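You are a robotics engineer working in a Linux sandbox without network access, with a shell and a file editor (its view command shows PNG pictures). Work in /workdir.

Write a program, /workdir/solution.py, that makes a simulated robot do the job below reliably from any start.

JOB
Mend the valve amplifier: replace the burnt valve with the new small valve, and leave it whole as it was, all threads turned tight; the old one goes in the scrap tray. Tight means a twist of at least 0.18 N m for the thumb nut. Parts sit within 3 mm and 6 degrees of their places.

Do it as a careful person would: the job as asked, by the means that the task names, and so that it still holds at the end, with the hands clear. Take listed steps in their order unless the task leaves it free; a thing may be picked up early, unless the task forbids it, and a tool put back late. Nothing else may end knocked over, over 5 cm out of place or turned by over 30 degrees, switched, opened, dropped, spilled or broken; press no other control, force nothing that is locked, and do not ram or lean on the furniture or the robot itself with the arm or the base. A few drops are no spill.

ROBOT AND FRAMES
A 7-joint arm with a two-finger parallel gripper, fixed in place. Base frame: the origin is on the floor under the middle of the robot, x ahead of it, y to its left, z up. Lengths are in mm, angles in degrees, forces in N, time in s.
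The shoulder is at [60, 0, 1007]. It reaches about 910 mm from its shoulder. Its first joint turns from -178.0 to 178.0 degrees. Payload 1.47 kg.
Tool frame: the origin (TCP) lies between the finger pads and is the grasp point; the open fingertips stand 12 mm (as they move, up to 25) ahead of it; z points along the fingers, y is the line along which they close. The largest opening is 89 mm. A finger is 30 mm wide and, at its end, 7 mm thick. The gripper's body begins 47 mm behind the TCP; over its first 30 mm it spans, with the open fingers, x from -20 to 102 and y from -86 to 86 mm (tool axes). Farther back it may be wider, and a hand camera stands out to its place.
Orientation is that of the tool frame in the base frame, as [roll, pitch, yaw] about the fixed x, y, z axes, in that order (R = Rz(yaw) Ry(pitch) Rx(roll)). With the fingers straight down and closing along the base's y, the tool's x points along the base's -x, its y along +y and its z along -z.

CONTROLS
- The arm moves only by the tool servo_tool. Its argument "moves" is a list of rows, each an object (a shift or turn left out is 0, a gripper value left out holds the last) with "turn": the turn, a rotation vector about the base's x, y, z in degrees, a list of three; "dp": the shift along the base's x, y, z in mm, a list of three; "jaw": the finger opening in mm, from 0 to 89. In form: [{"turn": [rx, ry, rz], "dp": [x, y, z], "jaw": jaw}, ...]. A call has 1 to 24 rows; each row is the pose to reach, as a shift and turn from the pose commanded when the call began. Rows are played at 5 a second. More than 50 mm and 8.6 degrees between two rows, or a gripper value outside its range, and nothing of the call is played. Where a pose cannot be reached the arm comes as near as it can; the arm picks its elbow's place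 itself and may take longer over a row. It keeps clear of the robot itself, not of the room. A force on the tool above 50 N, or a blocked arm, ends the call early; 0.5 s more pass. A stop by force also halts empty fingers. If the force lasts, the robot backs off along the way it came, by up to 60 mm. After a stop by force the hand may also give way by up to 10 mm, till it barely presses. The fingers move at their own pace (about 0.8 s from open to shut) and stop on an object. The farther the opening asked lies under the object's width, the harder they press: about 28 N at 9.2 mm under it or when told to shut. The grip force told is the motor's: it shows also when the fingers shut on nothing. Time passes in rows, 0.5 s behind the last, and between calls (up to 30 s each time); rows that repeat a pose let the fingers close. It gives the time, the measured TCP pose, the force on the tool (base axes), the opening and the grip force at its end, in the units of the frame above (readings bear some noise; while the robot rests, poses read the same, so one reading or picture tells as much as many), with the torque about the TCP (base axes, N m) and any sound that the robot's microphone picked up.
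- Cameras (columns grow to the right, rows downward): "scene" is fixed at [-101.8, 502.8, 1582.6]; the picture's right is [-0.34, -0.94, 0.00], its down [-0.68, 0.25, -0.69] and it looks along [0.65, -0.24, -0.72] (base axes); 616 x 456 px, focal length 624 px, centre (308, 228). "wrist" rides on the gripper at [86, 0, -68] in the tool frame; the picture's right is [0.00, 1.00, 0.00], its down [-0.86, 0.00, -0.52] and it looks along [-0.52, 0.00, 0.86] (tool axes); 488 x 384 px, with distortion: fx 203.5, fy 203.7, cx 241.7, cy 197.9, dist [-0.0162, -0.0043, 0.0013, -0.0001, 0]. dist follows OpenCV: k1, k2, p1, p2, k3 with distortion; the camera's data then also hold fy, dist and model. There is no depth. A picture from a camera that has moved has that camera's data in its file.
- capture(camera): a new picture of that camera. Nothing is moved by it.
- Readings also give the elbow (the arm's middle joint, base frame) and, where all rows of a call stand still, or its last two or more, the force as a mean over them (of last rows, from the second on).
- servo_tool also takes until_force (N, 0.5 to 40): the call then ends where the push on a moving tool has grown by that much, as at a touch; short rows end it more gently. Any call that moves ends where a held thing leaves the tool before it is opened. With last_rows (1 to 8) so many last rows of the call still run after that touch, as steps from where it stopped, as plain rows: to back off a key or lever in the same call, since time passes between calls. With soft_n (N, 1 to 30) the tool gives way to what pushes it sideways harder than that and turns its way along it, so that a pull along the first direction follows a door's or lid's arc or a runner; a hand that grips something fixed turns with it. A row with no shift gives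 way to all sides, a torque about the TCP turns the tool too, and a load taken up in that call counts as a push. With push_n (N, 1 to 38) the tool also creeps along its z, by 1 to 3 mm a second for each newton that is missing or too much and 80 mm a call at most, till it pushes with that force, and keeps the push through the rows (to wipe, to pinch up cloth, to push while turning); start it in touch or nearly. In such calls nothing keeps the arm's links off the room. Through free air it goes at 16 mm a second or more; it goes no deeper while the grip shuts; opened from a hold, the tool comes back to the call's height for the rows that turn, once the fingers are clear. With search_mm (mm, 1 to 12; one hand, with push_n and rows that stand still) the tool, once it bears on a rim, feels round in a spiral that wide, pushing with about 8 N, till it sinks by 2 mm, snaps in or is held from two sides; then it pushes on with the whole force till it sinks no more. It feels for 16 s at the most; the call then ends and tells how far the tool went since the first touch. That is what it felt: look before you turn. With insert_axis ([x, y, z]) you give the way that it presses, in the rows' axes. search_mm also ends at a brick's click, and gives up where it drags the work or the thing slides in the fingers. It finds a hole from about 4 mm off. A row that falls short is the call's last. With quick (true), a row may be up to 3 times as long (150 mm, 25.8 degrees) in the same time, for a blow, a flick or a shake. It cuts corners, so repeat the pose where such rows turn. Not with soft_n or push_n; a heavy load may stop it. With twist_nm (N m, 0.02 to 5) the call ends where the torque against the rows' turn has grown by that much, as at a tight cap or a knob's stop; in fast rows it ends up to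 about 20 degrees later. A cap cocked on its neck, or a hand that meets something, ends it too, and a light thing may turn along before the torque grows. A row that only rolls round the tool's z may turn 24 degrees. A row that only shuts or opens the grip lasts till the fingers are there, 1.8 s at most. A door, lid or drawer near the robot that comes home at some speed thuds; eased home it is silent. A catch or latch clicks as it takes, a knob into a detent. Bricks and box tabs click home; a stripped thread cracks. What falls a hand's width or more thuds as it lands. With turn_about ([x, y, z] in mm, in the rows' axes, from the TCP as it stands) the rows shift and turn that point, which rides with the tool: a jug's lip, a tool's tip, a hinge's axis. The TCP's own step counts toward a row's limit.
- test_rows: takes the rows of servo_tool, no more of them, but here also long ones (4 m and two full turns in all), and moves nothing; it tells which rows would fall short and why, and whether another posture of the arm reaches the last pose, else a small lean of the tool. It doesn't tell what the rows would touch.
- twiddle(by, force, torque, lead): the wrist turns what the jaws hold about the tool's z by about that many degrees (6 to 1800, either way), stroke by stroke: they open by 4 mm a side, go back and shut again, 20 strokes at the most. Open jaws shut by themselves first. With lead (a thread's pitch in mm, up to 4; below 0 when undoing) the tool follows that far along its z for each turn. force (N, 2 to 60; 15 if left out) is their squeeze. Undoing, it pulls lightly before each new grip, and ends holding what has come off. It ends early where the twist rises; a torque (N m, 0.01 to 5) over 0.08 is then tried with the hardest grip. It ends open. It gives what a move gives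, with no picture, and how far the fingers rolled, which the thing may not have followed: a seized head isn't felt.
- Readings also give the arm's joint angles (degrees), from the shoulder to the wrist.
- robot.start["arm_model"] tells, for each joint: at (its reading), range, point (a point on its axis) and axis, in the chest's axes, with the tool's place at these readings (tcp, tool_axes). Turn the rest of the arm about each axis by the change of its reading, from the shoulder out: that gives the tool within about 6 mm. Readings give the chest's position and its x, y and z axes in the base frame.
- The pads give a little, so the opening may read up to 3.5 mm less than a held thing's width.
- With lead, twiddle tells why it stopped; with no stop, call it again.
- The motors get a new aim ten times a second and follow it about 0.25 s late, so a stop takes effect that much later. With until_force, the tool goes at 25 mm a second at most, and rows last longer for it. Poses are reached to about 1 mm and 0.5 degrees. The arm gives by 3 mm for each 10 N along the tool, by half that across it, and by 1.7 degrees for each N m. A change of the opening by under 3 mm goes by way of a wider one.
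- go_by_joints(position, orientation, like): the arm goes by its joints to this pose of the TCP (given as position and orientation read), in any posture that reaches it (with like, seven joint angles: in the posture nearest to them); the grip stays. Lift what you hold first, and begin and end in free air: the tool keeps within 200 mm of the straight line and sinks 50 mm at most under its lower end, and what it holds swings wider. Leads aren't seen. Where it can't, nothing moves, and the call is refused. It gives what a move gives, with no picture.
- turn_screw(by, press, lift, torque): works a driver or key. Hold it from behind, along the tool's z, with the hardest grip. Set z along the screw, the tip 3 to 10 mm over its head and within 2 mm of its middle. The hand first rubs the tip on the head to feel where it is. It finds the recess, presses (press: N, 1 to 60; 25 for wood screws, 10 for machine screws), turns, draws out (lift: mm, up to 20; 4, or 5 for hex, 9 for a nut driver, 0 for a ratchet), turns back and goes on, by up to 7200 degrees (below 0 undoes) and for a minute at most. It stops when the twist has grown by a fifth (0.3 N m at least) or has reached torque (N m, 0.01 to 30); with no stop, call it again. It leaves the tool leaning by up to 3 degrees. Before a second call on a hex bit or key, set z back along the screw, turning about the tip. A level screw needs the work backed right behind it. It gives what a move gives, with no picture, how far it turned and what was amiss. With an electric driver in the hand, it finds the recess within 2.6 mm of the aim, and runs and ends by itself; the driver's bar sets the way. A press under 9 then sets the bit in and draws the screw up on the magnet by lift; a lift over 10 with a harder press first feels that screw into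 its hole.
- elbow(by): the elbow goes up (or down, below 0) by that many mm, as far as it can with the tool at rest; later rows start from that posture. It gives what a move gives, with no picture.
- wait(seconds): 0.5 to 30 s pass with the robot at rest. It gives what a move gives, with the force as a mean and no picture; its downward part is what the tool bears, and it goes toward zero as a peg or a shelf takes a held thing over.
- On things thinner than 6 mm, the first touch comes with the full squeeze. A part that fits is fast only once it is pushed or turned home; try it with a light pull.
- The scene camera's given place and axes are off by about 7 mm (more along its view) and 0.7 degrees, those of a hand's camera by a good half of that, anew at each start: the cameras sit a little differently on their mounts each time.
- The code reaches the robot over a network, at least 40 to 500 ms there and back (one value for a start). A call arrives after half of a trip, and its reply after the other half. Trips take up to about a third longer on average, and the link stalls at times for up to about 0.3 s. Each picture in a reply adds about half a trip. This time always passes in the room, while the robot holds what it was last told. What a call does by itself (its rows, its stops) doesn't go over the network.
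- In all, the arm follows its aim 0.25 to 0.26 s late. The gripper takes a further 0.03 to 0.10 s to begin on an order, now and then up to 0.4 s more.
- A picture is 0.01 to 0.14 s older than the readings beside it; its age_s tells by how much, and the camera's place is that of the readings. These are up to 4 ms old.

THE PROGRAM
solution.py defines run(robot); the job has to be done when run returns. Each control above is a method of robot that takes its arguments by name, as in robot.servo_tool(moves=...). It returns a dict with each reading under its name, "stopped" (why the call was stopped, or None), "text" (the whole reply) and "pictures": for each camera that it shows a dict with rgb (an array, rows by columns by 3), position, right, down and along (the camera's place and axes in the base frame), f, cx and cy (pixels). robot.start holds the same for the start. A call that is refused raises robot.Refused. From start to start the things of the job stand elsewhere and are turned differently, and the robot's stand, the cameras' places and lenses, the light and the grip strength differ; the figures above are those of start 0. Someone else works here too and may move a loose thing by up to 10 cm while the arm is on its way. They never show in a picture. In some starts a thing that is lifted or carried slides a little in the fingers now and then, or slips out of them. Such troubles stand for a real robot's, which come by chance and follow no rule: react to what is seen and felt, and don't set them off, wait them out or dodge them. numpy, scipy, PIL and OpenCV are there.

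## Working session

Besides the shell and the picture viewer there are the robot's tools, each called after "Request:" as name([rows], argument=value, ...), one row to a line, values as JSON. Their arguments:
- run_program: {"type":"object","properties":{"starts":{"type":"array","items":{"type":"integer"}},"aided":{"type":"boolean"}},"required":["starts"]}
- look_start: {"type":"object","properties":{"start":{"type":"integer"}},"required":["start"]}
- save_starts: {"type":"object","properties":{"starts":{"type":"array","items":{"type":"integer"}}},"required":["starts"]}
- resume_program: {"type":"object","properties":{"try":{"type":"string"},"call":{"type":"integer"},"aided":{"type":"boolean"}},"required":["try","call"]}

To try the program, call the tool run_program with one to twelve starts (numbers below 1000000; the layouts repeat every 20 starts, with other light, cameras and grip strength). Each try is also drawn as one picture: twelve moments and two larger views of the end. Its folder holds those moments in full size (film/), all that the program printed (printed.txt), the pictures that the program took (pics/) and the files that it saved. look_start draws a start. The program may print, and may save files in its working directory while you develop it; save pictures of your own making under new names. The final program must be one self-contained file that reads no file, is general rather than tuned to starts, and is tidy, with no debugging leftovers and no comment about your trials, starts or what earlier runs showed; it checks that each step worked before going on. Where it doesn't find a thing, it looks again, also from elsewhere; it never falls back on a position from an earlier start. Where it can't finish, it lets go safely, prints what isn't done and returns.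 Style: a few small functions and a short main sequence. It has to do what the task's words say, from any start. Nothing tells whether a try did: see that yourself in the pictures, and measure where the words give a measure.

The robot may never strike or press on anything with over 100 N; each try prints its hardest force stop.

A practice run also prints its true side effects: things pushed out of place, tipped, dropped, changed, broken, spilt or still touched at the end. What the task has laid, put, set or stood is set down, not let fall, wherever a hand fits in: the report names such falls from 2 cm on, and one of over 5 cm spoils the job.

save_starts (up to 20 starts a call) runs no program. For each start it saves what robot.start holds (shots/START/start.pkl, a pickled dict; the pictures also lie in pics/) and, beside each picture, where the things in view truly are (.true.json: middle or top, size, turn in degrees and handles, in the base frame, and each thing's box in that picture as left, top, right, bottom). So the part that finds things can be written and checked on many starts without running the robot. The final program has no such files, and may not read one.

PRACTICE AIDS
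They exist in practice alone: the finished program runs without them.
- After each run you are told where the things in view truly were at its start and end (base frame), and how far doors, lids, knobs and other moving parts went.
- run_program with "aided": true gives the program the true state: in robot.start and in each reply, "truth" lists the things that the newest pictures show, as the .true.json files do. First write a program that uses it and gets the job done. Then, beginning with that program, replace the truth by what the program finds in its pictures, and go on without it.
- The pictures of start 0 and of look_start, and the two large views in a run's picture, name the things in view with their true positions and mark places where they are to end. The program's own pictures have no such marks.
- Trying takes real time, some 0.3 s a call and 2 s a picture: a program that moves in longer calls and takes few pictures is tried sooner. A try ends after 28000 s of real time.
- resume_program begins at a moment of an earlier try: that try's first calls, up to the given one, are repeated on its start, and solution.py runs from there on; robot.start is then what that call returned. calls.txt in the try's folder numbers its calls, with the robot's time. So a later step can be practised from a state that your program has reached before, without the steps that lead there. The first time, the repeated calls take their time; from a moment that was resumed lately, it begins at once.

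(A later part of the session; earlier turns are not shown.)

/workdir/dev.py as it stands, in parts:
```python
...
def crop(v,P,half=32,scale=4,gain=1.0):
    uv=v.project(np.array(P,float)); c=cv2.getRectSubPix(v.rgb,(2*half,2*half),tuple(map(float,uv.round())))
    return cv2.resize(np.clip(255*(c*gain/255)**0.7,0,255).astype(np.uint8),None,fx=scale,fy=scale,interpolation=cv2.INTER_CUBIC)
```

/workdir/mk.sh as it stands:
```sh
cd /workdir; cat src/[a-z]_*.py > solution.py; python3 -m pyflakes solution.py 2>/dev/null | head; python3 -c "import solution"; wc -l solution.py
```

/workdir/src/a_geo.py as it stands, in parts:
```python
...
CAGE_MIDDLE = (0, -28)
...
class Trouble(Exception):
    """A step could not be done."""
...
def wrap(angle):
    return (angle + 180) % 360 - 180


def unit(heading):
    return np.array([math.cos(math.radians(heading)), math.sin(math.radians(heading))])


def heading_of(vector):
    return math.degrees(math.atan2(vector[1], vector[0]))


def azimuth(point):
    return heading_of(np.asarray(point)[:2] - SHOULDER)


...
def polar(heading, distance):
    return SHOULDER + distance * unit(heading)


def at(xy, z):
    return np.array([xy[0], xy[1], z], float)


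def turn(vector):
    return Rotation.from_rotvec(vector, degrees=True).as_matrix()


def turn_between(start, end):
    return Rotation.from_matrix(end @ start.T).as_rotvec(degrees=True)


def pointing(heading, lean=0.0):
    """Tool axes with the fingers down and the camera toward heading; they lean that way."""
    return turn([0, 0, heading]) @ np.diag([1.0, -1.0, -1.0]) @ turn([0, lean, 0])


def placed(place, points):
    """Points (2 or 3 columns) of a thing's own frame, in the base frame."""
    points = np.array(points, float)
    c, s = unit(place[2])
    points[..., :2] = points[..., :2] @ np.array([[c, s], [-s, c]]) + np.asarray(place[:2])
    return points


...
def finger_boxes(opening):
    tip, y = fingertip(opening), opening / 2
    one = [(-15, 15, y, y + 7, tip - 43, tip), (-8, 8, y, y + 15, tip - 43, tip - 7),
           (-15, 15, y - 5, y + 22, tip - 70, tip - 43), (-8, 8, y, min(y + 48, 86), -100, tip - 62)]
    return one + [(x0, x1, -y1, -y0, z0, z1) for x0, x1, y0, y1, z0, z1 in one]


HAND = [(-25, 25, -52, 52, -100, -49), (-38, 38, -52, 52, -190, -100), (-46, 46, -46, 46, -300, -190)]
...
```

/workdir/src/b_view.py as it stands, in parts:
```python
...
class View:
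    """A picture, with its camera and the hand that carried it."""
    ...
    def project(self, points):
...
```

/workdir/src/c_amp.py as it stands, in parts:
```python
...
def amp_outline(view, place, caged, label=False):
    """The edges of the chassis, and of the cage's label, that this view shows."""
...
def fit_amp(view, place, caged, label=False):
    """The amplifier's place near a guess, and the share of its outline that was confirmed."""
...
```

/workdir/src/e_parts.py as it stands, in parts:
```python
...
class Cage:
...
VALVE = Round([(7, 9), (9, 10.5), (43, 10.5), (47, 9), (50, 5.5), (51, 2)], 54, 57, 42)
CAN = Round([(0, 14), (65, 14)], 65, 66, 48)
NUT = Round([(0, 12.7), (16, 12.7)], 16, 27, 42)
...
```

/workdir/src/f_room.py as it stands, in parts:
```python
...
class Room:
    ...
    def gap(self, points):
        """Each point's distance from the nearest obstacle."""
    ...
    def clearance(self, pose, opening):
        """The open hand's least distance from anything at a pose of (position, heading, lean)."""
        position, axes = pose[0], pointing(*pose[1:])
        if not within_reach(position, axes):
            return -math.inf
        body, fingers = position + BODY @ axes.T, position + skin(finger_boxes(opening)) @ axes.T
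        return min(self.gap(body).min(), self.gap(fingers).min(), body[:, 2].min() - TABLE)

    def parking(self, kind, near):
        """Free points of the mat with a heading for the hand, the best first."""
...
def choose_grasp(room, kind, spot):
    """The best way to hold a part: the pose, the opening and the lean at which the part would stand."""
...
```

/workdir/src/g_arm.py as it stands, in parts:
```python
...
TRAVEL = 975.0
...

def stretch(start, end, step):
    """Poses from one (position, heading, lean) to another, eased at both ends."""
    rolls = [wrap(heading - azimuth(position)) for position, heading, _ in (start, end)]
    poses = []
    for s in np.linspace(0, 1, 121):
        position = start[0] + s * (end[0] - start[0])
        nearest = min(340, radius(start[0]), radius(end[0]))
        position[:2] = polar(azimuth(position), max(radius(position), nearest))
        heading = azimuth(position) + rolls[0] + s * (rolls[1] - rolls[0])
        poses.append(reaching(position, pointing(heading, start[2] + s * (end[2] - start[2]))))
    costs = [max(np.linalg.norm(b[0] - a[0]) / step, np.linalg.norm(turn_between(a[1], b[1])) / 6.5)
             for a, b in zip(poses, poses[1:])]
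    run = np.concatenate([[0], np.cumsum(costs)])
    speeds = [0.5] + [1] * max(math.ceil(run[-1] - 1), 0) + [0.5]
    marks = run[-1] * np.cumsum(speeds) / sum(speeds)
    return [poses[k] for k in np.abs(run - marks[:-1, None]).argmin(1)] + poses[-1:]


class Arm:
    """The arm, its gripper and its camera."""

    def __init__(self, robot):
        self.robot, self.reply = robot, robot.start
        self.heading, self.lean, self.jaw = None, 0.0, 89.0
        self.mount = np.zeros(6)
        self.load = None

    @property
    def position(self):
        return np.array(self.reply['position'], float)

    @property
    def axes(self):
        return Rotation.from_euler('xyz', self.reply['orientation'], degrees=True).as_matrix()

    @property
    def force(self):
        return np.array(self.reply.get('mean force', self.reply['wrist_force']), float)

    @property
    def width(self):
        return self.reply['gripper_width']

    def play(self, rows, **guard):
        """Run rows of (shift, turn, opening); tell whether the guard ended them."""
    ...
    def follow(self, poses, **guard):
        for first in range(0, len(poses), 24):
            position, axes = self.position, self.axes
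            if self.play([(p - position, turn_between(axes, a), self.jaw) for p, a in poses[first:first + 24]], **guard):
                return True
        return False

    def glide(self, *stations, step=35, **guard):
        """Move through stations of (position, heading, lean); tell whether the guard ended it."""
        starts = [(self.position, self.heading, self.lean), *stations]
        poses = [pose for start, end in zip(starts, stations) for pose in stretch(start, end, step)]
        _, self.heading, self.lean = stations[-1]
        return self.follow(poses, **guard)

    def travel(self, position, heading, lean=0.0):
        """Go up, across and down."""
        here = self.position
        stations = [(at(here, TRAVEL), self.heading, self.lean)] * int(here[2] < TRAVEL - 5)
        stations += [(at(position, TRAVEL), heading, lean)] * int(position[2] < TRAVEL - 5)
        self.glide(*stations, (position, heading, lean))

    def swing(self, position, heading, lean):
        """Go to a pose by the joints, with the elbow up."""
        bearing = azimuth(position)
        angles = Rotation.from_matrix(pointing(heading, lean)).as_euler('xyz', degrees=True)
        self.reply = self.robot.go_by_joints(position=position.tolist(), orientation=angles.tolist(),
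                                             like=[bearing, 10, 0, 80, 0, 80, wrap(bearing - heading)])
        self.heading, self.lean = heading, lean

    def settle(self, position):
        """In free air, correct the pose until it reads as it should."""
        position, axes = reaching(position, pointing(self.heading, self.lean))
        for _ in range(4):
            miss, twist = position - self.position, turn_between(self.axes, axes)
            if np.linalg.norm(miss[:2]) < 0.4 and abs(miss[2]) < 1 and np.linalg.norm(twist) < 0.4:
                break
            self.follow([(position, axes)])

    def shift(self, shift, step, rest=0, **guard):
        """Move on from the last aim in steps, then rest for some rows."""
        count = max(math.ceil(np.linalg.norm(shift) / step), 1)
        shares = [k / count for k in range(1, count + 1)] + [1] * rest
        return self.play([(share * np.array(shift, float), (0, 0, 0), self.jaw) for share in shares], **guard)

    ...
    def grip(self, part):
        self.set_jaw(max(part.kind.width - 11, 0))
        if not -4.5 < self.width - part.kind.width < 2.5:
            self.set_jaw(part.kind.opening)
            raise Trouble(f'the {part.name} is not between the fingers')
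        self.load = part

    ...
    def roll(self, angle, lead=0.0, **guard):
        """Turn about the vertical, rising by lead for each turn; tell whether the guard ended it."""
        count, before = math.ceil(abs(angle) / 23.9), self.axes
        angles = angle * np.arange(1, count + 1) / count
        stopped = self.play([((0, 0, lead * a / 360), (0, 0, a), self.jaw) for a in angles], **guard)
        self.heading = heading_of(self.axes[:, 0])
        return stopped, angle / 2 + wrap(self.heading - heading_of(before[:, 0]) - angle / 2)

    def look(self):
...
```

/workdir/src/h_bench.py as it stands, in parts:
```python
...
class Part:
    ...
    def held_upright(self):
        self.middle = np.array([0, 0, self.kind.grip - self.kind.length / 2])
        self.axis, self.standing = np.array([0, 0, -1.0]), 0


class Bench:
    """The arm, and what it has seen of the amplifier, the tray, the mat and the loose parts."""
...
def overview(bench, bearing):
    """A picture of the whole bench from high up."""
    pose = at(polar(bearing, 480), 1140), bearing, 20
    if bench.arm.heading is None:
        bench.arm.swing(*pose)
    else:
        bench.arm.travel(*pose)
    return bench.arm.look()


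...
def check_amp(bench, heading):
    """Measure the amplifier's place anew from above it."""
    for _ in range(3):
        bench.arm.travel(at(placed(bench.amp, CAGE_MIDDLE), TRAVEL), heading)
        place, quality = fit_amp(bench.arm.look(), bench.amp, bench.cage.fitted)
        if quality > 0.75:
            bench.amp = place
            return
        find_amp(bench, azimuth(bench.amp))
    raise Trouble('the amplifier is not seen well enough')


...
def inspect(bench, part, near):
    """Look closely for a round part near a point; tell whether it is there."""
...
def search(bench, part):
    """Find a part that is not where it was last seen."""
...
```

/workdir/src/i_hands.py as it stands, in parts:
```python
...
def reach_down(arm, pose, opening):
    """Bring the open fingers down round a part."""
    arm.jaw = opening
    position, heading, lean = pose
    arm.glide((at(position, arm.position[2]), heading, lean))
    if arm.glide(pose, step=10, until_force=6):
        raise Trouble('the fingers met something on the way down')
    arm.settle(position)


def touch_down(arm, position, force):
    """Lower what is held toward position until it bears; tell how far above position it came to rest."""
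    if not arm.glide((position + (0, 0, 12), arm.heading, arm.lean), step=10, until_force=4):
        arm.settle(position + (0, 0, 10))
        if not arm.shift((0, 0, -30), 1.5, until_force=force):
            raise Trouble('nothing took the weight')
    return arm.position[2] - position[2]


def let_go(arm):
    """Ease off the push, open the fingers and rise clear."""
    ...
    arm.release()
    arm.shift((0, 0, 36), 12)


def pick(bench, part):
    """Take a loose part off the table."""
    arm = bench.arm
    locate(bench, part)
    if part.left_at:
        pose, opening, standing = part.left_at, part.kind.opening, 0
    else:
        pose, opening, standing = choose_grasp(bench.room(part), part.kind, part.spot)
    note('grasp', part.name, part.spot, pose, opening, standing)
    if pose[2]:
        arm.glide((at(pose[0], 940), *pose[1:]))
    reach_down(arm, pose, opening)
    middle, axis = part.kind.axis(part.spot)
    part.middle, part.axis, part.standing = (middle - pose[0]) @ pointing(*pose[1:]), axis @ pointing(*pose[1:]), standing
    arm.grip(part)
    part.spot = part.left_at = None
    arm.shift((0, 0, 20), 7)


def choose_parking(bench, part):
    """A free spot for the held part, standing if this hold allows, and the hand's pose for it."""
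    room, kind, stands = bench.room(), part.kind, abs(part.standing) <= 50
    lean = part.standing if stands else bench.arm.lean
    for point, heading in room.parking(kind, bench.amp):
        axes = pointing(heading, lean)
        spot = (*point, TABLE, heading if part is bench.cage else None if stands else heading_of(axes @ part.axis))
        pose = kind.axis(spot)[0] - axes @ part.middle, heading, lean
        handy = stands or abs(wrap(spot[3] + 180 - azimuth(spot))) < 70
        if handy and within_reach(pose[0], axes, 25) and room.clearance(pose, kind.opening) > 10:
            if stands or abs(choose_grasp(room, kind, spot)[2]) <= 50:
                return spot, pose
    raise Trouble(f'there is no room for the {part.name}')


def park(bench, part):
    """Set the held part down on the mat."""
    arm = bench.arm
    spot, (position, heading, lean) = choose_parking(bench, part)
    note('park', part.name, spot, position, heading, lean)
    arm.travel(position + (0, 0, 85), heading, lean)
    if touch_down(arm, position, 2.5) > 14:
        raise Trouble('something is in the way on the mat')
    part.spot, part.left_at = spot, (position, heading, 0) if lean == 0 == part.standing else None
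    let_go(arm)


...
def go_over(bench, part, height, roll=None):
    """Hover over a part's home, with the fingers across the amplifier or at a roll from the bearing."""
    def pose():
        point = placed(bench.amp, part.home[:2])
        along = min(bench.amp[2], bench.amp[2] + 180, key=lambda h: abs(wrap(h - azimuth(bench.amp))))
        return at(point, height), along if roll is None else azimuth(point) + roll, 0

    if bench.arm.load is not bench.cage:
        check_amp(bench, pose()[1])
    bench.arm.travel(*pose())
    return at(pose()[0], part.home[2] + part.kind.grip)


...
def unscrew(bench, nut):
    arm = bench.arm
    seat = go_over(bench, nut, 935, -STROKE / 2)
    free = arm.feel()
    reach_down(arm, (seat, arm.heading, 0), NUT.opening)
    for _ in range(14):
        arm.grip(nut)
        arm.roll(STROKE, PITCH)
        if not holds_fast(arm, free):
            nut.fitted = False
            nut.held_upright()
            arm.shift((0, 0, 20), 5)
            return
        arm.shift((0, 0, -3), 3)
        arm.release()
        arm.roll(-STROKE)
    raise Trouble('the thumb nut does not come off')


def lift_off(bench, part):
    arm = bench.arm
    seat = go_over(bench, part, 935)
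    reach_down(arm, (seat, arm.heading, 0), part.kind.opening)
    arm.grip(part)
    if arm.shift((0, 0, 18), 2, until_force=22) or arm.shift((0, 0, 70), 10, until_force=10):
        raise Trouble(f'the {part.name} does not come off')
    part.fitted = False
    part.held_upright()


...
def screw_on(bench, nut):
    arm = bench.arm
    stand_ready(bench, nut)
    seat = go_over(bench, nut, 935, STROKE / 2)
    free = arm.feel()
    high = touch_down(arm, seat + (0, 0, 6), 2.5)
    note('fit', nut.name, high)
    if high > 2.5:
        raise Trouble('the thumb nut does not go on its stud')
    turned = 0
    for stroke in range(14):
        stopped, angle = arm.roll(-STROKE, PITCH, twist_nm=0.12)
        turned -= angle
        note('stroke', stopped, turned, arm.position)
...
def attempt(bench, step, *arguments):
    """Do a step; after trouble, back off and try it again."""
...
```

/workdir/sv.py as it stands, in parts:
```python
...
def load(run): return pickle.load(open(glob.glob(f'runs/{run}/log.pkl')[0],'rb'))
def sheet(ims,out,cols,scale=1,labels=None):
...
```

Request:
run_program(starts=[0,9,12], aided=true)

```text
start 0: the program ran to its end; ended at 309 s after 140 calls; force stops 0; side effects: none; picture: runs/021_start0/film.png
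truly, at the start (base frame, mm): valve amplifier middle [506.0, 400.0, 819.0], turned -46.0 degrees; valve cage middle [485.0, 380.0, 838.0], turned -46.0 degrees; tall valve middle [485.0, 380.0, 838.0], turned -46.0 degrees; tall valve middle [513.0, 352.0, 838.0], turned -46.0 degrees; small valve middle [365.0, 520.0, 777.0], turned -57.0 degrees; shield can middle [458.0, 409.0, 833.0], turned -46.0 degrees; thumb nut middle [432.0, 435.0, 884.0], turned -46.0 degrees; thumb nut middle [538.0, 326.0, 884.0], turned -46.0 degrees; scrap top [749.0, 307.0, 754.0], turned -53.0 degrees
truly, at the end (base frame, mm): valve amplifier middle [506.0, 400.0, 819.0], turned -46.0 degrees; valve cage middle [486.0, 380.0, 838.0], turned -46.0 degrees; small valve middle [365.0, 520.0, 777.0], turned -57.0 degrees; thumb nut middle [620.0, 238.0, 758.0], turned 31.0 degrees; thumb nut middle [539.0, 326.0, 884.0], turned -46.0 degrees; scrap top [749.0, 307.0, 754.0], turned -53.0 degrees; valve holder middle [416.0, 560.0, 762.0], turned -54.0 degrees; amplifier leaflet middle [625.0, 611.0, 883.0], turned -40.0 degrees; scrap tray middle [749.0, 307.0, 764.0], turned -53.0 degrees
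Trouble: the amplifier is not seen well enough.
Trouble: the amplifier is not seen well enough.
Trouble: the amplifier is not seen well enough.
Not done: the amplifier is not seen well enough.

start 9: the program ran to its end; ended at 810 s after 382 calls; force stops 0; side effects: none; picture: runs/021_start9/film.png
truly, at the start (base frame, mm): valve amplifier middle [438.0, 403.0, 819.0], turned -55.0 degrees; valve cage middle [415.0, 387.0, 838.0], turned -55.0 degrees; small valve middle [372.0, 530.0, 761.0], turned -57.0 degrees; shield can middle [393.0, 420.0, 833.0], turned -55.0 degrees; thumb nut middle [372.0, 449.0, 884.0], turned -55.0 degrees; thumb nut middle [458.0, 324.0, 884.0], turned -55.0 degrees; scrap top [604.0, 253.0, 754.0], turned -23.0 degrees; valve holder middle [291.0, 515.0, 762.0], turned -58.0 degrees; amplifier leaflet middle [542.0, 621.0, 883.0], turned -47.0 degrees
truly, at the end (base frame, mm): valve amplifier middle [438.0, 403.0, 819.0], turned -55.0 degrees; valve cage middle [113.0, 627.0, 775.0], turned -119.0 degrees; tall valve middle [415.0, 387.0, 838.0], turned -55.0 degrees; tall valve middle [438.0, 354.0, 838.0], turned -55.0 degrees; shield can middle [392.0, 420.0, 833.0], turned -56.0 degrees; thumb nut middle [228.0, 405.0, 758.0], turned 58.0 degrees; thumb nut middle [451.0, 181.0, 758.0], turned 31.0 degrees; burnt valve middle [602.0, 252.0, 781.0], turned -155.0 degrees; scrap top [604.0, 253.0, 754.0], turned -23.0 degrees; valve holder middle [291.0, 515.0, 762.0], turned -58.0 degrees; orange jack plug middle [72.0, 771.0, 757.0], turned -45.0 degrees; orange patch lead middle [-15.0, 718.0, 754.0]; amplifier leaflet middle [542.0, 621.0, 883.0], turned -47.0 degrees; orange jack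 plug middle [38.0, 805.0, 757.0], turned -45.0 degrees
Trouble: the cage slipped out of the fingers.
                    ~~~~~~~~~~~~~~~~~~~~~^^^^^^^^^^^^^^^^^^^^^^
  File "solution.py", line 1269, in call
    r = getattr(s.r, name)(**kw); s.n += 1
    return self._answer()
           ~~~~~~~~~~~~^^
Refused: row 1 steps farther than a row can; nothing moved

start 12: the program ran to its end; ended at 195 s after 87 calls; force stops 0; side effects: none; picture: runs/021_start12/film.png
truly, at the start (base frame, mm): valve amplifier middle [499.0, 490.0, 819.0], turned -12.0 degrees; valve cage middle [493.0, 462.0, 838.0], turned -12.0 degrees; tall valve middle [493.0, 462.0, 838.0], turned -12.0 degrees; tall valve middle [532.0, 454.0, 838.0], turned -12.0 degrees; small valve middle [411.0, 726.0, 777.0], turned 61.0 degrees; shield can middle [454.0, 471.0, 833.0], turned -12.0 degrees; thumb nut middle [419.0, 479.0, 884.0], turned -12.0 degrees; thumb nut middle [567.0, 446.0, 884.0], turned -12.0 degrees; scrap top [666.0, 319.0, 754.0], turned -40.0 degrees
truly, at the end (base frame, mm): valve amplifier middle [499.0, 490.0, 819.0], turned -12.0 degrees; valve cage middle [493.0, 462.0, 838.0], turned -12.0 degrees; small valve middle [478.0, 341.0, 777.0], turned 51.0 degrees; shield can middle [454.0, 471.0, 833.0], turned -12.0 degrees; thumb nut middle [419.0, 479.0, 884.0], turned -12.0 degrees; thumb nut middle [567.0, 446.0, 884.0], turned -12.0 degrees; scrap top [666.0, 319.0, 754.0], turned -40.0 degrees; valve holder middle [317.0, 611.0, 762.0], turned -73.0 degrees; scrap tray middle [666.0, 319.0, 764.0], turned -40.0 degrees; amplifier leaflet middle [639.0, 696.0, 883.0], turned -45.0 degrees
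truly, parts that move: disc write button slides from 0 (shut) to 2 (open) mm: -0 at the start, -0 to -0 on the way, -0 at the end; disc writer lid turns from 0 (shut) to 100 (open) degrees: -0 at the start, -0 to -0 on the way, -0 at the end
Trouble: the amplifier is not seen well enough.
Trouble: the amplifier is not seen well enough.
Trouble: the amplifier is not seen well enough.
Not done: the amplifier is not seen well enough.
```

```bash
cd /workdir; cat > lg.sh <<'E'
# lg.sh run from to : compact log
sed -n "${2:-1},${3:-9999}p" runs/$1/log.txt | sed 's/ J\[[^]]*\]//; s/the force on the tool changed by as much as was asked.*/UF/; s/prepare>//' | cut -c1-${4:-170}
E
grep -n "#" runs/021_start9/log.txt | cut -c1-150 | grep -v pull; grep pull runs/021_start9/log.txt | tr -d '\n'; echo; tail -22 runs/021_start9/log.txt | cut -c1-330 | head -14
```

```text
25:  # inspect new valve [383.8 535.8] [370.5 529.3 750.0 213.0] 0.61
30:  # inspect new valve [367.2 527.1 750.0 393.0] [370.2 529.1 750.0 213.0] 0.67
31:  # grasp new valve [366.8 527.0 750.0 393.0] [[371.0 529.7 780.0] 33.0 0] 29.0 90
37:  # park new valve [301.8 331.0 750.0 -66.2] [303.8 326.4 780.0] -66.2 0
55:  # inspect new valve [301.8 331.0 750.0 -66.2] [303.1 325.0 750.0 112.0] 0.51
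56:  # grasp new valve [303.1 325.0 750.0 112.0] [[297.6 338.4 779.6] -68.0 50] 42 -40
63:  # park new valve [301.8 331.0 750.0 None] [294.1 348.4 791.5] 113.8 -40
151:  # park thumb nut [227.8 405.5 750.0 None] [227.8 405.5 777.0] 67.5 0
236:  # park thumb nut [449.9 182.1 750.0 None] [449.9 182.1 777.0] 25.0 0
257:  # park cage [164.7 596.6 750.0 65.0] [164.7 596.6 820.0] 65.0 0
280:  # park shield can [534.5 118.2 750.0 None] [534.5 118.2 816.0] 14.0 0
318:  # inspect new valve [301.8 331.0 750.0 None] [296.3 359.0 750.0 284.0] 0.34
331:  # inspect new valve [352.8 223.0] [352.3 202.8 750.0 316.0] 0.20
336:  # inspect new valve [681.0 48.8] [696.8 43.5 750.0 221.0] 0.28
341:  # inspect new valve [432.1 143.2] [410.1 127.2 750.0 252.0] 0.20
346:  # inspect new valve [291.3 373.5] [293.6 366.5 750.0 100.0] 0.55
347:  # grasp new valve [292.9 370.4 750.0 280.0] [[295.4 356.1 779.6] 100.0 50] 42 -40
357:  # park new valve [301.8 331.0 750.0 None] [294.1 348.4 791.5] 113.8 -40
372:  # inspect new valve [301.8 331.0 750.0 None] [300.8 331.0 750.0 None] 0.53
373:  # grasp new valve [300.8 331.0 750.0 None] [[300.8 331.0 807.0] 69.0 0] 42 0
386:  # fit new valve -0.30
394:  # still shield can [534.5 118.2 750.0 None] [533.0 117.9 750.0 None] 0.47
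395:  # grasp shield can [534.5 118.2 750.0 None] [[534.5 118.2 816.0] 14.0 0] 48 0
408:  # fit shield can -0.10
417:  # still cage [164.7 596.6 750.0 65.0] [163.8 596.1 750.0 64.6] 0.84
418:  # grasp cage [164.7 596.6 750.0 65.0] [[164.7 596.6 820.0] 65.0 0] 72.0 0
428:  # TROUBLE the cage slipped out of the fingers
  # pull [1.76 1.44 -5.42]  # pull [1.50 1.55 -6.45]  # pull [1.42 1.77 -5.83]  # pull [1.95 1.84 -5.10]  # pull [1.87 2.04 -5.05]  # pull [1.54 1.94 -6.23]  # pull [1.82 2.08 -5.43]  # pull [1.76 2.09 -4.85]  # pull [1.51 2.12 -5.71]  # pull [0.24 -0.14 -0.84]  # pull [2.21 2.31 -5.55]  # pull [-1.89 1.25 -5.42]  # pull [-0.07 3.82 -4.15]  # pull [2.62 2.43 -8.15]  # pull [2.41 2.11 -5.07]  # pull [-2.01 1.31 -5.65]  # pull [1.87 3.57 -4.48]  # pull [2.32 2.38 -5.33]  # pull [2.38 3.25 -5.64]  # pull [-0.03 0.07 -0.38]
    ~~~~~~~^^^^^^^^^^^^^^^^^^^^^^^^^^^
  File "solution.py", line 1233, in attempt
    arm.glide((at(arm.position, TRAVEL), arm.heading, arm.lean), step=20)
    ~~~~~~~~~^^^^^^^^^^^^^^^^^^^^^^^^^^^^^^^^^^^^^^^^^^^^^^^^^^^^^^^^^^^^
  File "solution.py", line 734, in glide
    return self.follow(poses, **guard)
           ~~~~~~~~~~~^^^^^^^^^^^^^^^^
  File "solution.py", line 725, in follow
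    if self.play([(p - position, turn_between(axes, a), self.jaw) for p, a in poses[first:first + 24]], **guard):
       ~~~~~~~~~^^^^^^^^^^^^^^^^^^^^^^^^^^^^^^^^^^^^^^^^^^^^^^^^^^^^^^^^^^^^^^^^^^^^^^^^^^^^^^^^^^^^^^^^^^^^^^^^
  File "solution.py", line 714, in play
    self.reply, self.jaw = self.robot.servo_tool(moves=moves, **guard), rows[-1][2]
                           ~~~~~~~~~~~~~~~~~~~~~^^^^^^^^^^^^^^^^^^^^^^
  File "solution.py", line 1269, in call
```

View /workdir/runs/021_start9/film.png

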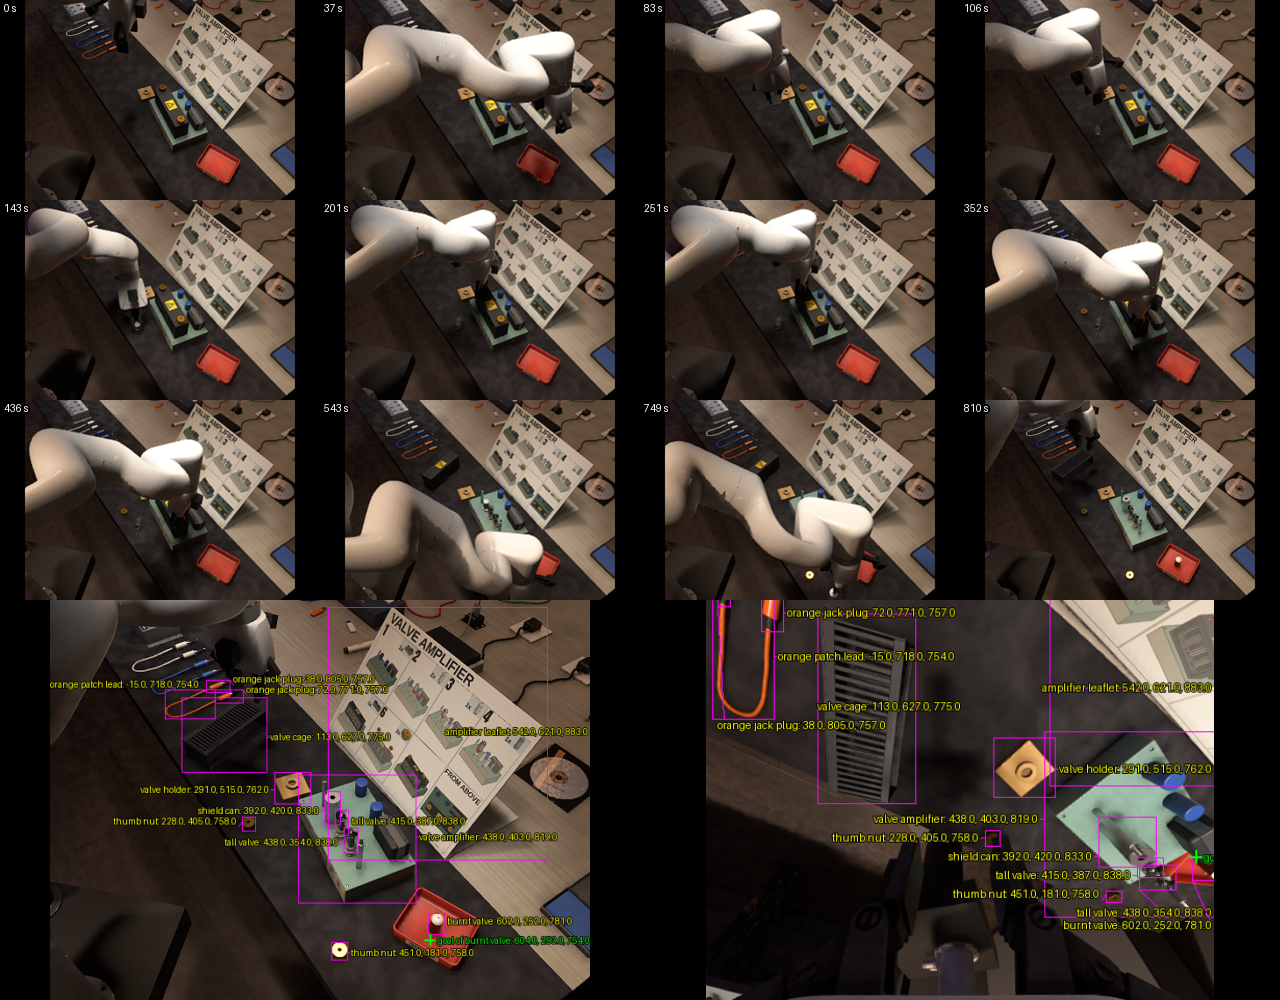

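```bash
cd /workdir; bash lg.sh 021_start9 417 428 330 | sed 's/amplifier\[[^]]*\]//'; echo; bash lg.sh 021_start9 28 72 220 | sed 's/\(amplifier\|nut\|cage\|holder\|leaflet\|tray\|scrap\|can\|plug\|lead\)\[[^]]*\] *//g'
```

```text
  # still cage [164.7 596.6 750.0 65.0] [163.8 596.1 750.0 64.6] 0.84
  # grasp cage [164.7 596.6 750.0 65.0] [[164.7 596.6 820.0] 65.0 0] 72.0 0
373 fit>stand_ready>pick>reach_down>glide t793 [165.5 597.2 945.7] F[0.80 0.30 0.10] T-0.01 w72.3 
374 fit>stand_ready>pick>reach_down>glide t799 [163.5 595.6 819.3] F[0.10 0.20 0.10] T0.01 w72.3 
375 fit>stand_ready>pick>reach_down>settle t800 [164.7 597.0 819.6] F[-0.10 0.60 0.90] T0.0 w72.3 
376 fit>stand_ready>pick>reach_down>settle t802 [164.8 595.9 820.5] F[-0.20 0.30 -0.10] T0.01 w72.3 
377 fit>stand_ready>pick>reach_down>settle t802 [166.0 597.1 820.6] F[0.00 0.00 0.80] T0.0 w72.3 
378 fit>stand_ready>pick>reach_down>settle t804 [164.0 597.0 819.5] F[-0.10 0.20 0.30] T0.0 w72.3 
379 fit>stand_ready>pick>grip>set_jaw t805 [163.7 596.9 819.6] F[0.09 -0.09 0.53] T-0.02 w49.8 
380 fit>stand_ready>pick>shift t807 [164.0 596.3 839.1] F[-0.30 -0.60 -1.90] T0.02 w49.8 
381 fit>go_over>travel>glide t809 [209.5 560.0 976.5] F[4.30 -0.30 0.60] T0.04 w39.1 stopped in row 9: the held thing left the tool; the commanded pose is now the measured one
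  # TROUBLE the cage slipped out of the fingers

27 pick>locate>inspect>close_views>glide t62 [366.7 527.3 925.3] F[0.50 0.40 -0.70] T0.02 w88.9 
28 pick>locate>inspect>close_views>look PIC 13 valve[415 387 838 -55 0] valve[438 354 838 -55 0] valve[372 530 761 -57 90] nut[372 449 884 -55 0
  # inspect new valve [367.2 527.1 750.0 393.0] [370.2 529.1 750.0 213.0] 0.67
  # grasp new valve [366.8 527.0 750.0 393.0] [[371.0 529.7 780.0] 33.0 0] 29.0 90
29 pick>reach_down>glide t65 [371.2 529.6 925.4] F[0.00 0.90 0.40] T-0.01 w28.5 
30 pick>reach_down>glide t72 [371.4 530.3 780.4] F[-0.30 0.60 1.60] T-0.03 w28.5 
31 pick>reach_down>settle t73 [370.9 529.9 780.5] F[-1.20 2.30 0.80] T0.02 w28.1 
32 pick>grip>set_jaw t75 [371.1 528.8 779.1] F[0.06 1.00 0.84] T-0.01 w20.0 
33 pick>shift t76 [370.9 528.8 799.1] F[-0.30 0.20 -0.50] T0.0 w20.0 
  # park new valve [301.8 331.0 750.0 -66.2] [303.8 326.4 780.0] -66.2 0
34 park>travel>glide t82 [303.7 326.7 974.3] F[0.40 0.00 0.10] T0.04 w20.0 
35 park>travel>glide t84 [304.1 325.9 866.5] F[0.40 -0.70 -0.80] T0.01 w20.0 
36 park>touch_down>glide t88 [303.2 327.6 791.4] F[1.00 -0.20 0.10] T-0.02 w20.0 
37 park>touch_down>settle t89 [303.9 325.6 790.6] F[0.00 0.20 0.10] T-0.02 w20.0 
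38 park>touch_down>settle t90 [303.6 326.9 789.4] F[-0.20 -0.30 -1.20] T0.01 w20.0 
39 park>touch_down>settle t91 [304.0 325.8 790.5] F[0.40 -0.40 -0.60] T0.02 w20.0 
40 park>touch_down>settle t92 [303.7 326.7 789.3] F[-0.30 0.30 -0.80] T-0.02 w20.0 
41 park>touch_down>shift t95 [303.8 327.0 778.9] F[-0.40 -0.20 -0.50] T0.0 w20.0 stopped in row 9: UF
42 park>let_go>feel>shift t96 [303.9 327.0 778.9] F[-0.09 -0.12 0.13] T0.0 w20.0 
43 park>let_go>shift t97 [303.9 327.0 778.9] F[-0.07 0.18 0.13] T0.04 w20.0 
44 park>let_go>release>set_jaw t99 [303.9 327.0 778.9] F[-0.11 0.04 0.03] T-0.02 w42.6 
45 park>let_go>shift t100 [304.0 326.0 814.6] F[-0.20 -0.60 -0.10] T0.01 w42.6 
46 pick>locate>inspect>close_views>travel>glide t106 [301.5 331.2 975.5] F[-0.80 0.10 -0.50] T-0.01 w42.6 
47 pick>locate>inspect>close_views>travel>glide t108 [302.5 330.6 924.6] F[0.00 -0.70 0.10] T-0.02 w42.6 
48 pick>locate>inspect>close_views>look PIC 14 valve[305 326 760 -156 90] holder[291 515 762 -58
49 pick>locate>inspect>close_views>glide t112 [301.3 331.5 925.7] F[0.70 0.60 0.30] T-0.01 w42.6 
50 pick>locate>inspect>close_views>look PIC 15 valve[415 387 838 -55 0] valve[438 354 838 -55 0] valve[305 326 760 -156 90] nut[372 449 884 -55 
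  # inspect new valve [301.8 331.0 750.0 -66.2] [303.1 325.0 750.0 112.0] 0.51
  # grasp new valve [303.1 325.0 750.0 112.0] [[297.6 338.4 779.6] -68.0 50] 42 -40
51 pick>glide t116 [297.4 338.2 940.0] F[0.30 0.00 0.40] T0.0 w42.6 
52 pick>reach_down>glide t117 [297.3 338.2 939.8] F[-0.60 -0.40 -1.10] T-0.01 w42.6 
53 pick>reach_down>glide t125 [298.8 338.4 778.8] F[0.20 -0.70 0.20] T0.04 w42.6 
54 pick>reach_down>settle t126 [298.0 338.6 780.3] F[0.20 0.00 0.20] T-0.01 w42.6 
55 pick>grip>set_jaw t127 [297.8 338.4 780.2] F[-0.11 0.03 0.07] T0.01 w21.1 
56 pick>shift t129 [297.5 338.6 799.7] F[0.10 1.20 0.00] T0.0 w21.1 
  # park new valve [301.8 331.0 750.0 None] [294.1 348.4 791.5] 113.8 -40
57 park>travel>glide t135 [295.5 343.9 976.1] F[0.00 -0.20 -1.10] T0.0 w21.1 
58 park>travel>glide t139 [293.4 347.9 876.1] F[-0.10 0.50 0.60] T0.04 w21.1 
59 park>touch_down>glide t143 [294.9 348.8 803.1] F[-0.30 -0.40 0.10] T0.01 w21.1 
60 park>touch_down>settle t144 [294.0 348.6 802.3] F[0.70 -0.40 0.10] T0.03 w21.1 
61 park>touch_down>shift t147 [293.8 347.8 791.2] F[-0.80 -0.30 0.60] T0.02 w21.1 stopped in row 9: UF
62 park>let_go>feel>shift t148 [293.8 347.9 791.2] F[-0.11 0.14 0.44] T0.01 w21.1 
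63 park>let_go>shift t150 [293.9 347.9 791.2] F[0.01 -0.38 0.25] T-0.01 w21.1 
64 park>let_go>release>set_jaw t151 [293.8 347.9 791.2] F[-0.01 0.07 0.08] T-0.04 w41.6 
65 park>let_go>shift t153 [293.4 348.2 826.9] F[0.50 0.20 0.90] T0.0 w41.6 
```

```bash
cd /workdir; cat >> dev.py <<'E'
def note(*a): pass
KINDS={'thumb nut':NUT,'cage':Cage(),'shield can':CAN,'burnt valve':VALVE,'new valve':VALVE}
def pics(run): return pickle.load(open(f'runs/{run}/pics.pkl','rb'))
def view_of(e,mount=None):
    p=dict(e['pic']); p['rgb']=cv2.imdecode(p['rgb'],1)
    R=Rotation.from_euler('xyz',e['orientation'],degrees=True).as_matrix()
    return View(p,(np.array(e['position']),R),finger_boxes(e['width'])+HAND[:1]+([KINDS[e['load']].hanging] if e['load'] else []),e['mount'] if mount is None else mount)
def gam(im): return np.clip(255*(np.asarray(im)/255)**0.7,0,255).astype(np.uint8).copy()
def dots(im,px,c=(0,255,0)):
    for q in px: cv2.circle(im,tuple(map(int,np.round(q))),1,c,-1)
E
cat > t12.py <<'E'
from dev import *
ims=[];lab=[]
for run in ('021_start0','021_start12','021_start9'):
    P=pics(run); shown=0
    for i,e in enumerate(P):
        if e['where'].endswith('check_amp>look'):
            v=view_of(e); sg=amp_outline(v,e['amp'],e['caged']); pl,q=fit_amp(v,e['amp'],e['caged'])
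            print(run,i,len(sg[1]),np.sum(sg[2][:,0]!=0),round(q,2),np.round(pl-e['amp'],1),e['load'],e['caged'])
            if q<0.75 and shown<2:
                shown+=1; im=gam(v.rgb); dots(im,v.project(placed(e['amp'],sg[1]))); ims.append(im); lab.append(f'{run} {i}')
P=pics('021_start9')
for i in (14,15): ims.append(crop(view_of(P[i]),(305,326,760),48,4)); lab.append(i)
sheet(ims,'view/a.png',3,1,lab)
E
python3 t12.py
```

```text
021_start0 12 100 38 0.95 [ 0.2 -0.   0.1] None True
021_start0 13 44 38 0.0 [0. 0. 0.] None True
021_start0 15 44 38 0.0 [0. 0. 0.] None True
021_start0 17 44 38 0.0 [0. 0. 0.] None True
021_start0 19 44 38 0.0 [0. 0. 0.] None True
021_start0 21 44 38 0.0 [0. 0. 0.] None True
021_start0 23 44 38 0.0 [0. 0. 0.] None True
021_start0 25 44 38 0.0 [0. 0. 0.] None True
021_start0 27 44 38 0.0 [0. 0. 0.] None True
021_start0 29 44 38 0.0 [0. 0. 0.] None True
021_start12 14 22 16 0.0 [0. 0. 0.] None True
021_start12 16 19 13 0.0 [0. 0. 0.] None True
021_start12 18 22 16 0.0 [0. 0. 0.] None True
021_start12 20 22 16 0.0 [0. 0. 0.] None True
021_start12 22 22 16 0.0 [0. 0. 0.] None True
021_start12 24 22 16 0.0 [0. 0. 0.] None True
021_start12 26 22 16 0.0 [0. 0. 0.] None True
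021_start12 28 19 13 0.0 [0. 0. 0.] None True
021_start12 30 22 16 0.0 [0. 0. 0.] None True
021_start9 16 97 38 0.98 [0.3 0.  0.1] None True
021_start9 17 97 38 1.0 [-0.1 -0.2  0. ] None True
021_start9 18 51 36 1.0 [0.1 0.1 0.2] None True
021_start9 19 113 47 1.0 [-0.  -0.1 -0.2] None False
021_start9 20 113 47 1.0 [-0.1  0.2 -0. ] None False
021_start9 38 96 34 1.0 [ 0.  -0.2  0. ] new valve False
021_start9 40 96 34 1.0 [-0.3  0.2  0. ] shield can False
021_start9 41 77 34 1.0 [ 0.  -0.2 -0.1] None False
```

View /workdir/view/a.png

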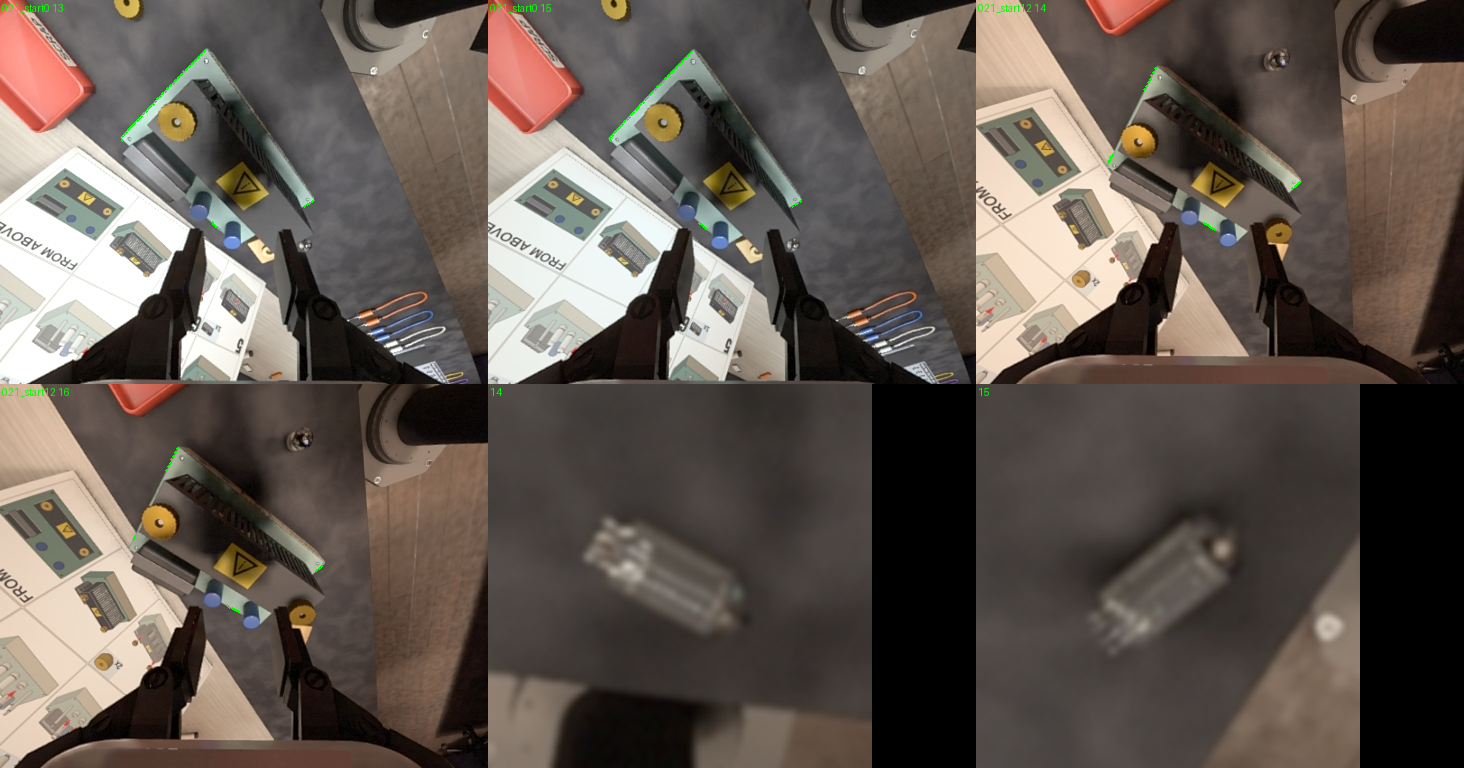

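```bash
cd /workdir; python3 - <<'E'
def sub(f,*pairs):
    s=open(f).read()
    for a,b in zip(pairs[::2],pairs[1::2]):
        assert s.count(a)==1,(f,a,s.count(a))
        s=s.replace(a,b)
    open(f,'w').write(s)
open('/workdir/ed.py','w').write('''def sub(f,*pairs):
    f='/workdir/src/'+f; s=open(f).read()
    for a,b in zip(pairs[::2],pairs[1::2]):
        assert s.count(a)==1,(f,a,s.count(a))
        s=s.replace(a,b)
    open(f,'w').write(s)
def between(f,a,b,new):
    f='/workdir/src/'+f; s=open(f).read(); i=s.index(a); j=s.index(b,i) if b else len(s)
    open(f,'w').write(s[:i]+new+s[j:])
''')
from ed import sub
sub('g_arm.py',
'''def stretch(start, end, step):
    """Poses from one (position, heading, lean) to another, eased at both ends."""''',
'''def stretch(start, end, step, axes=None):
    """Rows from one pose (position, heading, lean) to another, eased at both ends; axes are the hand's now."""''',
'''    costs = [max(''','''    if axes is not None:
        askew = turn_between(poses[0][1], axes)
        poses = [(p, turn(askew * share) @ a) for (p, a), share in zip(poses, np.linspace(1, 0, len(poses)))]
    costs = [max(''',
"self.heading, self.lean, self.jaw = None, 0.0, 89.0\n        self.mount = np.zeros(6)\n        self.load = None","self.jaw, self.mount, self.load = 89.0, np.zeros(6), None",
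'''    @property
    def force(self):''','''    @property
    def heading(self):
        return heading_of(self.axes[:, 1]) + 90

    @property
    def lean(self):
        return math.degrees(math.asin(self.axes[:2, 2] @ unit(self.heading)))

    @property
    def force(self):''',
'''        starts = [(self.position, self.heading, self.lean), *stations]
        poses = [pose for start, end in zip(starts, stations) for pose in stretch(start, end, step)]
        _, self.heading, self.lean = stations[-1]
''','''        poses = stretch((self.position, self.heading, self.lean), stations[0], step, self.axes)
        for start, end in zip(stations, stations[1:]):
            poses += stretch(start, end, step)
''',
"        self.heading, self.lean = heading, lean\n","",
'''    def settle(self, position):''','''    def settle(self, position, heading, lean):''',
'''pointing(self.heading, self.lean))
        for _ in range(4):''','''pointing(heading, lean))
        for _ in range(2):''',
'''            if np.linalg.norm(miss[:2]) < 0.4 and abs(miss[2]) < 1 and np.linalg.norm(twist) < 0.4:
                break
            self.follow([(position, axes)])''','''            if np.linalg.norm(miss[:2]) < 0.7 and abs(miss[2]) < 1.2 and np.linalg.norm(twist) < 0.6:
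                break
            self.play([(miss * (1 - 0.4 / max(np.linalg.norm(miss), 0.4)), twist, self.jaw)])''',
"count, before = math.ceil(abs(angle) / 23.9), self.axes","count, before = math.ceil(abs(angle) / 23.9), self.heading",
'''        self.heading = heading_of(self.axes[:, 0])
        return stopped, angle / 2 + wrap(self.heading - heading_of(before[:, 0]) - angle / 2)''','''        return stopped, angle / 2 + wrap(self.heading - before - angle / 2)''')
sub('h_bench.py',
'''    pose = at(polar(bearing, 480), 1140), bearing, 20
    if bench.arm.heading is None:
        bench.arm.swing(*pose)
    else:
        bench.arm.travel(*pose)
''','''    (bench.arm.swing if bench.amp is None else bench.arm.travel)(at(polar(bearing, 480), 1140), bearing, 20)
''',
"bench.arm.travel(at(placed(bench.amp, CAGE_MIDDLE), TRAVEL), heading)","bench.arm.travel(at(placed(bench.amp, (0, -15)) - 58 * unit(heading), TRAVEL), heading, 20)",
"        if quality > 0.75:","        note('amp', place - bench.amp, quality)\n        if quality > 0.75:",
"self.axis, self.standing = np.array([0, 0, -1.0]), 0","self.axis, self.standing, self.taken = np.array([0, 0, -1.0]), 0, 0")
sub('i_hands.py',
"    arm.settle(position)\n","    arm.settle(*pose)\n",
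'''def touch_down(arm, position, force):
    """Lower what is held toward position until it bears; tell how far above position it came to rest."""
    if not arm.glide((position + (0, 0, 12), arm.heading, arm.lean), step=10, until_force=4):
        arm.settle(position + (0, 0, 10))
''','''def touch_down(arm, pose, force):
    """Lower what is held toward a pose until it bears; tell how far above the pose it came to rest."""
    position, above = pose[0], (pose[0] + (0, 0, 16), *pose[1:])
    if not arm.glide(above, step=10, until_force=4):
        arm.settle(*above)
''',
"    part.middle, part.axis, part.standing = (middle - pose[0]) @ pointing(*pose[1:]), axis @ pointing(*pose[1:]), standing\n",
"    part.middle, part.axis = (middle - pose[0]) @ pointing(*pose[1:]), axis @ pointing(*pose[1:])\n    part.standing, part.taken = standing, pose[2]\n",
"else bench.arm.lean","else part.taken",
"touch_down(arm, position, 2.5) > 14:\n        raise Trouble('something","touch_down(arm, (position, heading, lean), 2.5) > 14:\n        raise Trouble('something",
"touch_down(arm, position, 2.5) > 14:","touch_down(arm, (position, azimuth(position), 0), 2.5) > 14:",
"    return at(pose()[0], part.home[2] + part.kind.grip)","    return at(pose()[0], part.home[2] + part.kind.grip), *pose()[1:]",
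"reach_down(arm, (seat, arm.heading, 0), NUT.opening)","reach_down(arm, seat, NUT.opening)",
"reach_down(arm, (seat, arm.heading, 0), part.kind.opening)","reach_down(arm, seat, part.kind.opening)",
"high = touch_down(arm, seat + (0, 0, 6), 2.5)","high = touch_down(arm, seat, 2.5) - 6",
)
E
cat > src/y_data.py <<'E'


def run(robot):
    import random
    bench = Bench(robot); arm = bench.arm
    attempt(bench, survey); attempt(bench, search, bench.new)
    part = bench.new; rng = random.Random(int(robot.start['position'][0] * 10))
    for k in range(7):
        try:
            if part.spot is None: search(bench, part)
            if part.spot[3] is None: break
            room = bench.room(part)
            pose, opening, _ = choose_grasp(room, VALVE, part.spot) if k == 0 else (
                (at(part.spot, 777), min(part.spot[3], part.spot[3] + 180, key=lambda h: abs(wrap(h - azimuth(part.spot)))), 0), 42, 0)
            arm.travel(at(pose[0], 925), *pose[1:]); reach_down(arm, pose, opening)
            middle, axis = VALVE.axis(part.spot); R = pointing(*pose[1:]); m = (middle - pose[0]) @ R
            arm.grip(part); part.spot = None; arm.shift((0, 0, 20), 7)
            options = bench.room().parking(VALVE, bench.amp)
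            while True:
                point, heading = rng.choice(options)
                p = at(point, 760.5) - pointing(heading, pose[2]) @ m
                if bench.room().clearance((p, heading, pose[2]), 60) > 20 and bench.room().gap(at(point, 760)[None])[0] > 60: break
            arm.travel(p + (0, 0, 20), heading, pose[2]); touch_down(arm, (p, heading, pose[2]), 2.5); let_go(arm)
            inspect(bench, part, point)
            arm.travel(at(point, 925), azimuth(point) + 70); arm.look()
            if part.spot is not None:
                h = min(part.spot[3] + 90, part.spot[3] - 90, key=lambda h: abs(wrap(h - azimuth(point))))
                if bench.room(part).clearance((at(point, 850), h, 0), 89) > 10:
                    arm.glide((at(point, 925), h, 0), (at(point, 850), h, 0)); arm.look()
        except Trouble as trouble:
            note('TROUBLE', trouble); print(trouble)
            if arm.load: break
            arm.glide((at(arm.position, TRAVEL), arm.heading, arm.lean))
E
bash mk.sh
```

```text
1330 solution.py
```

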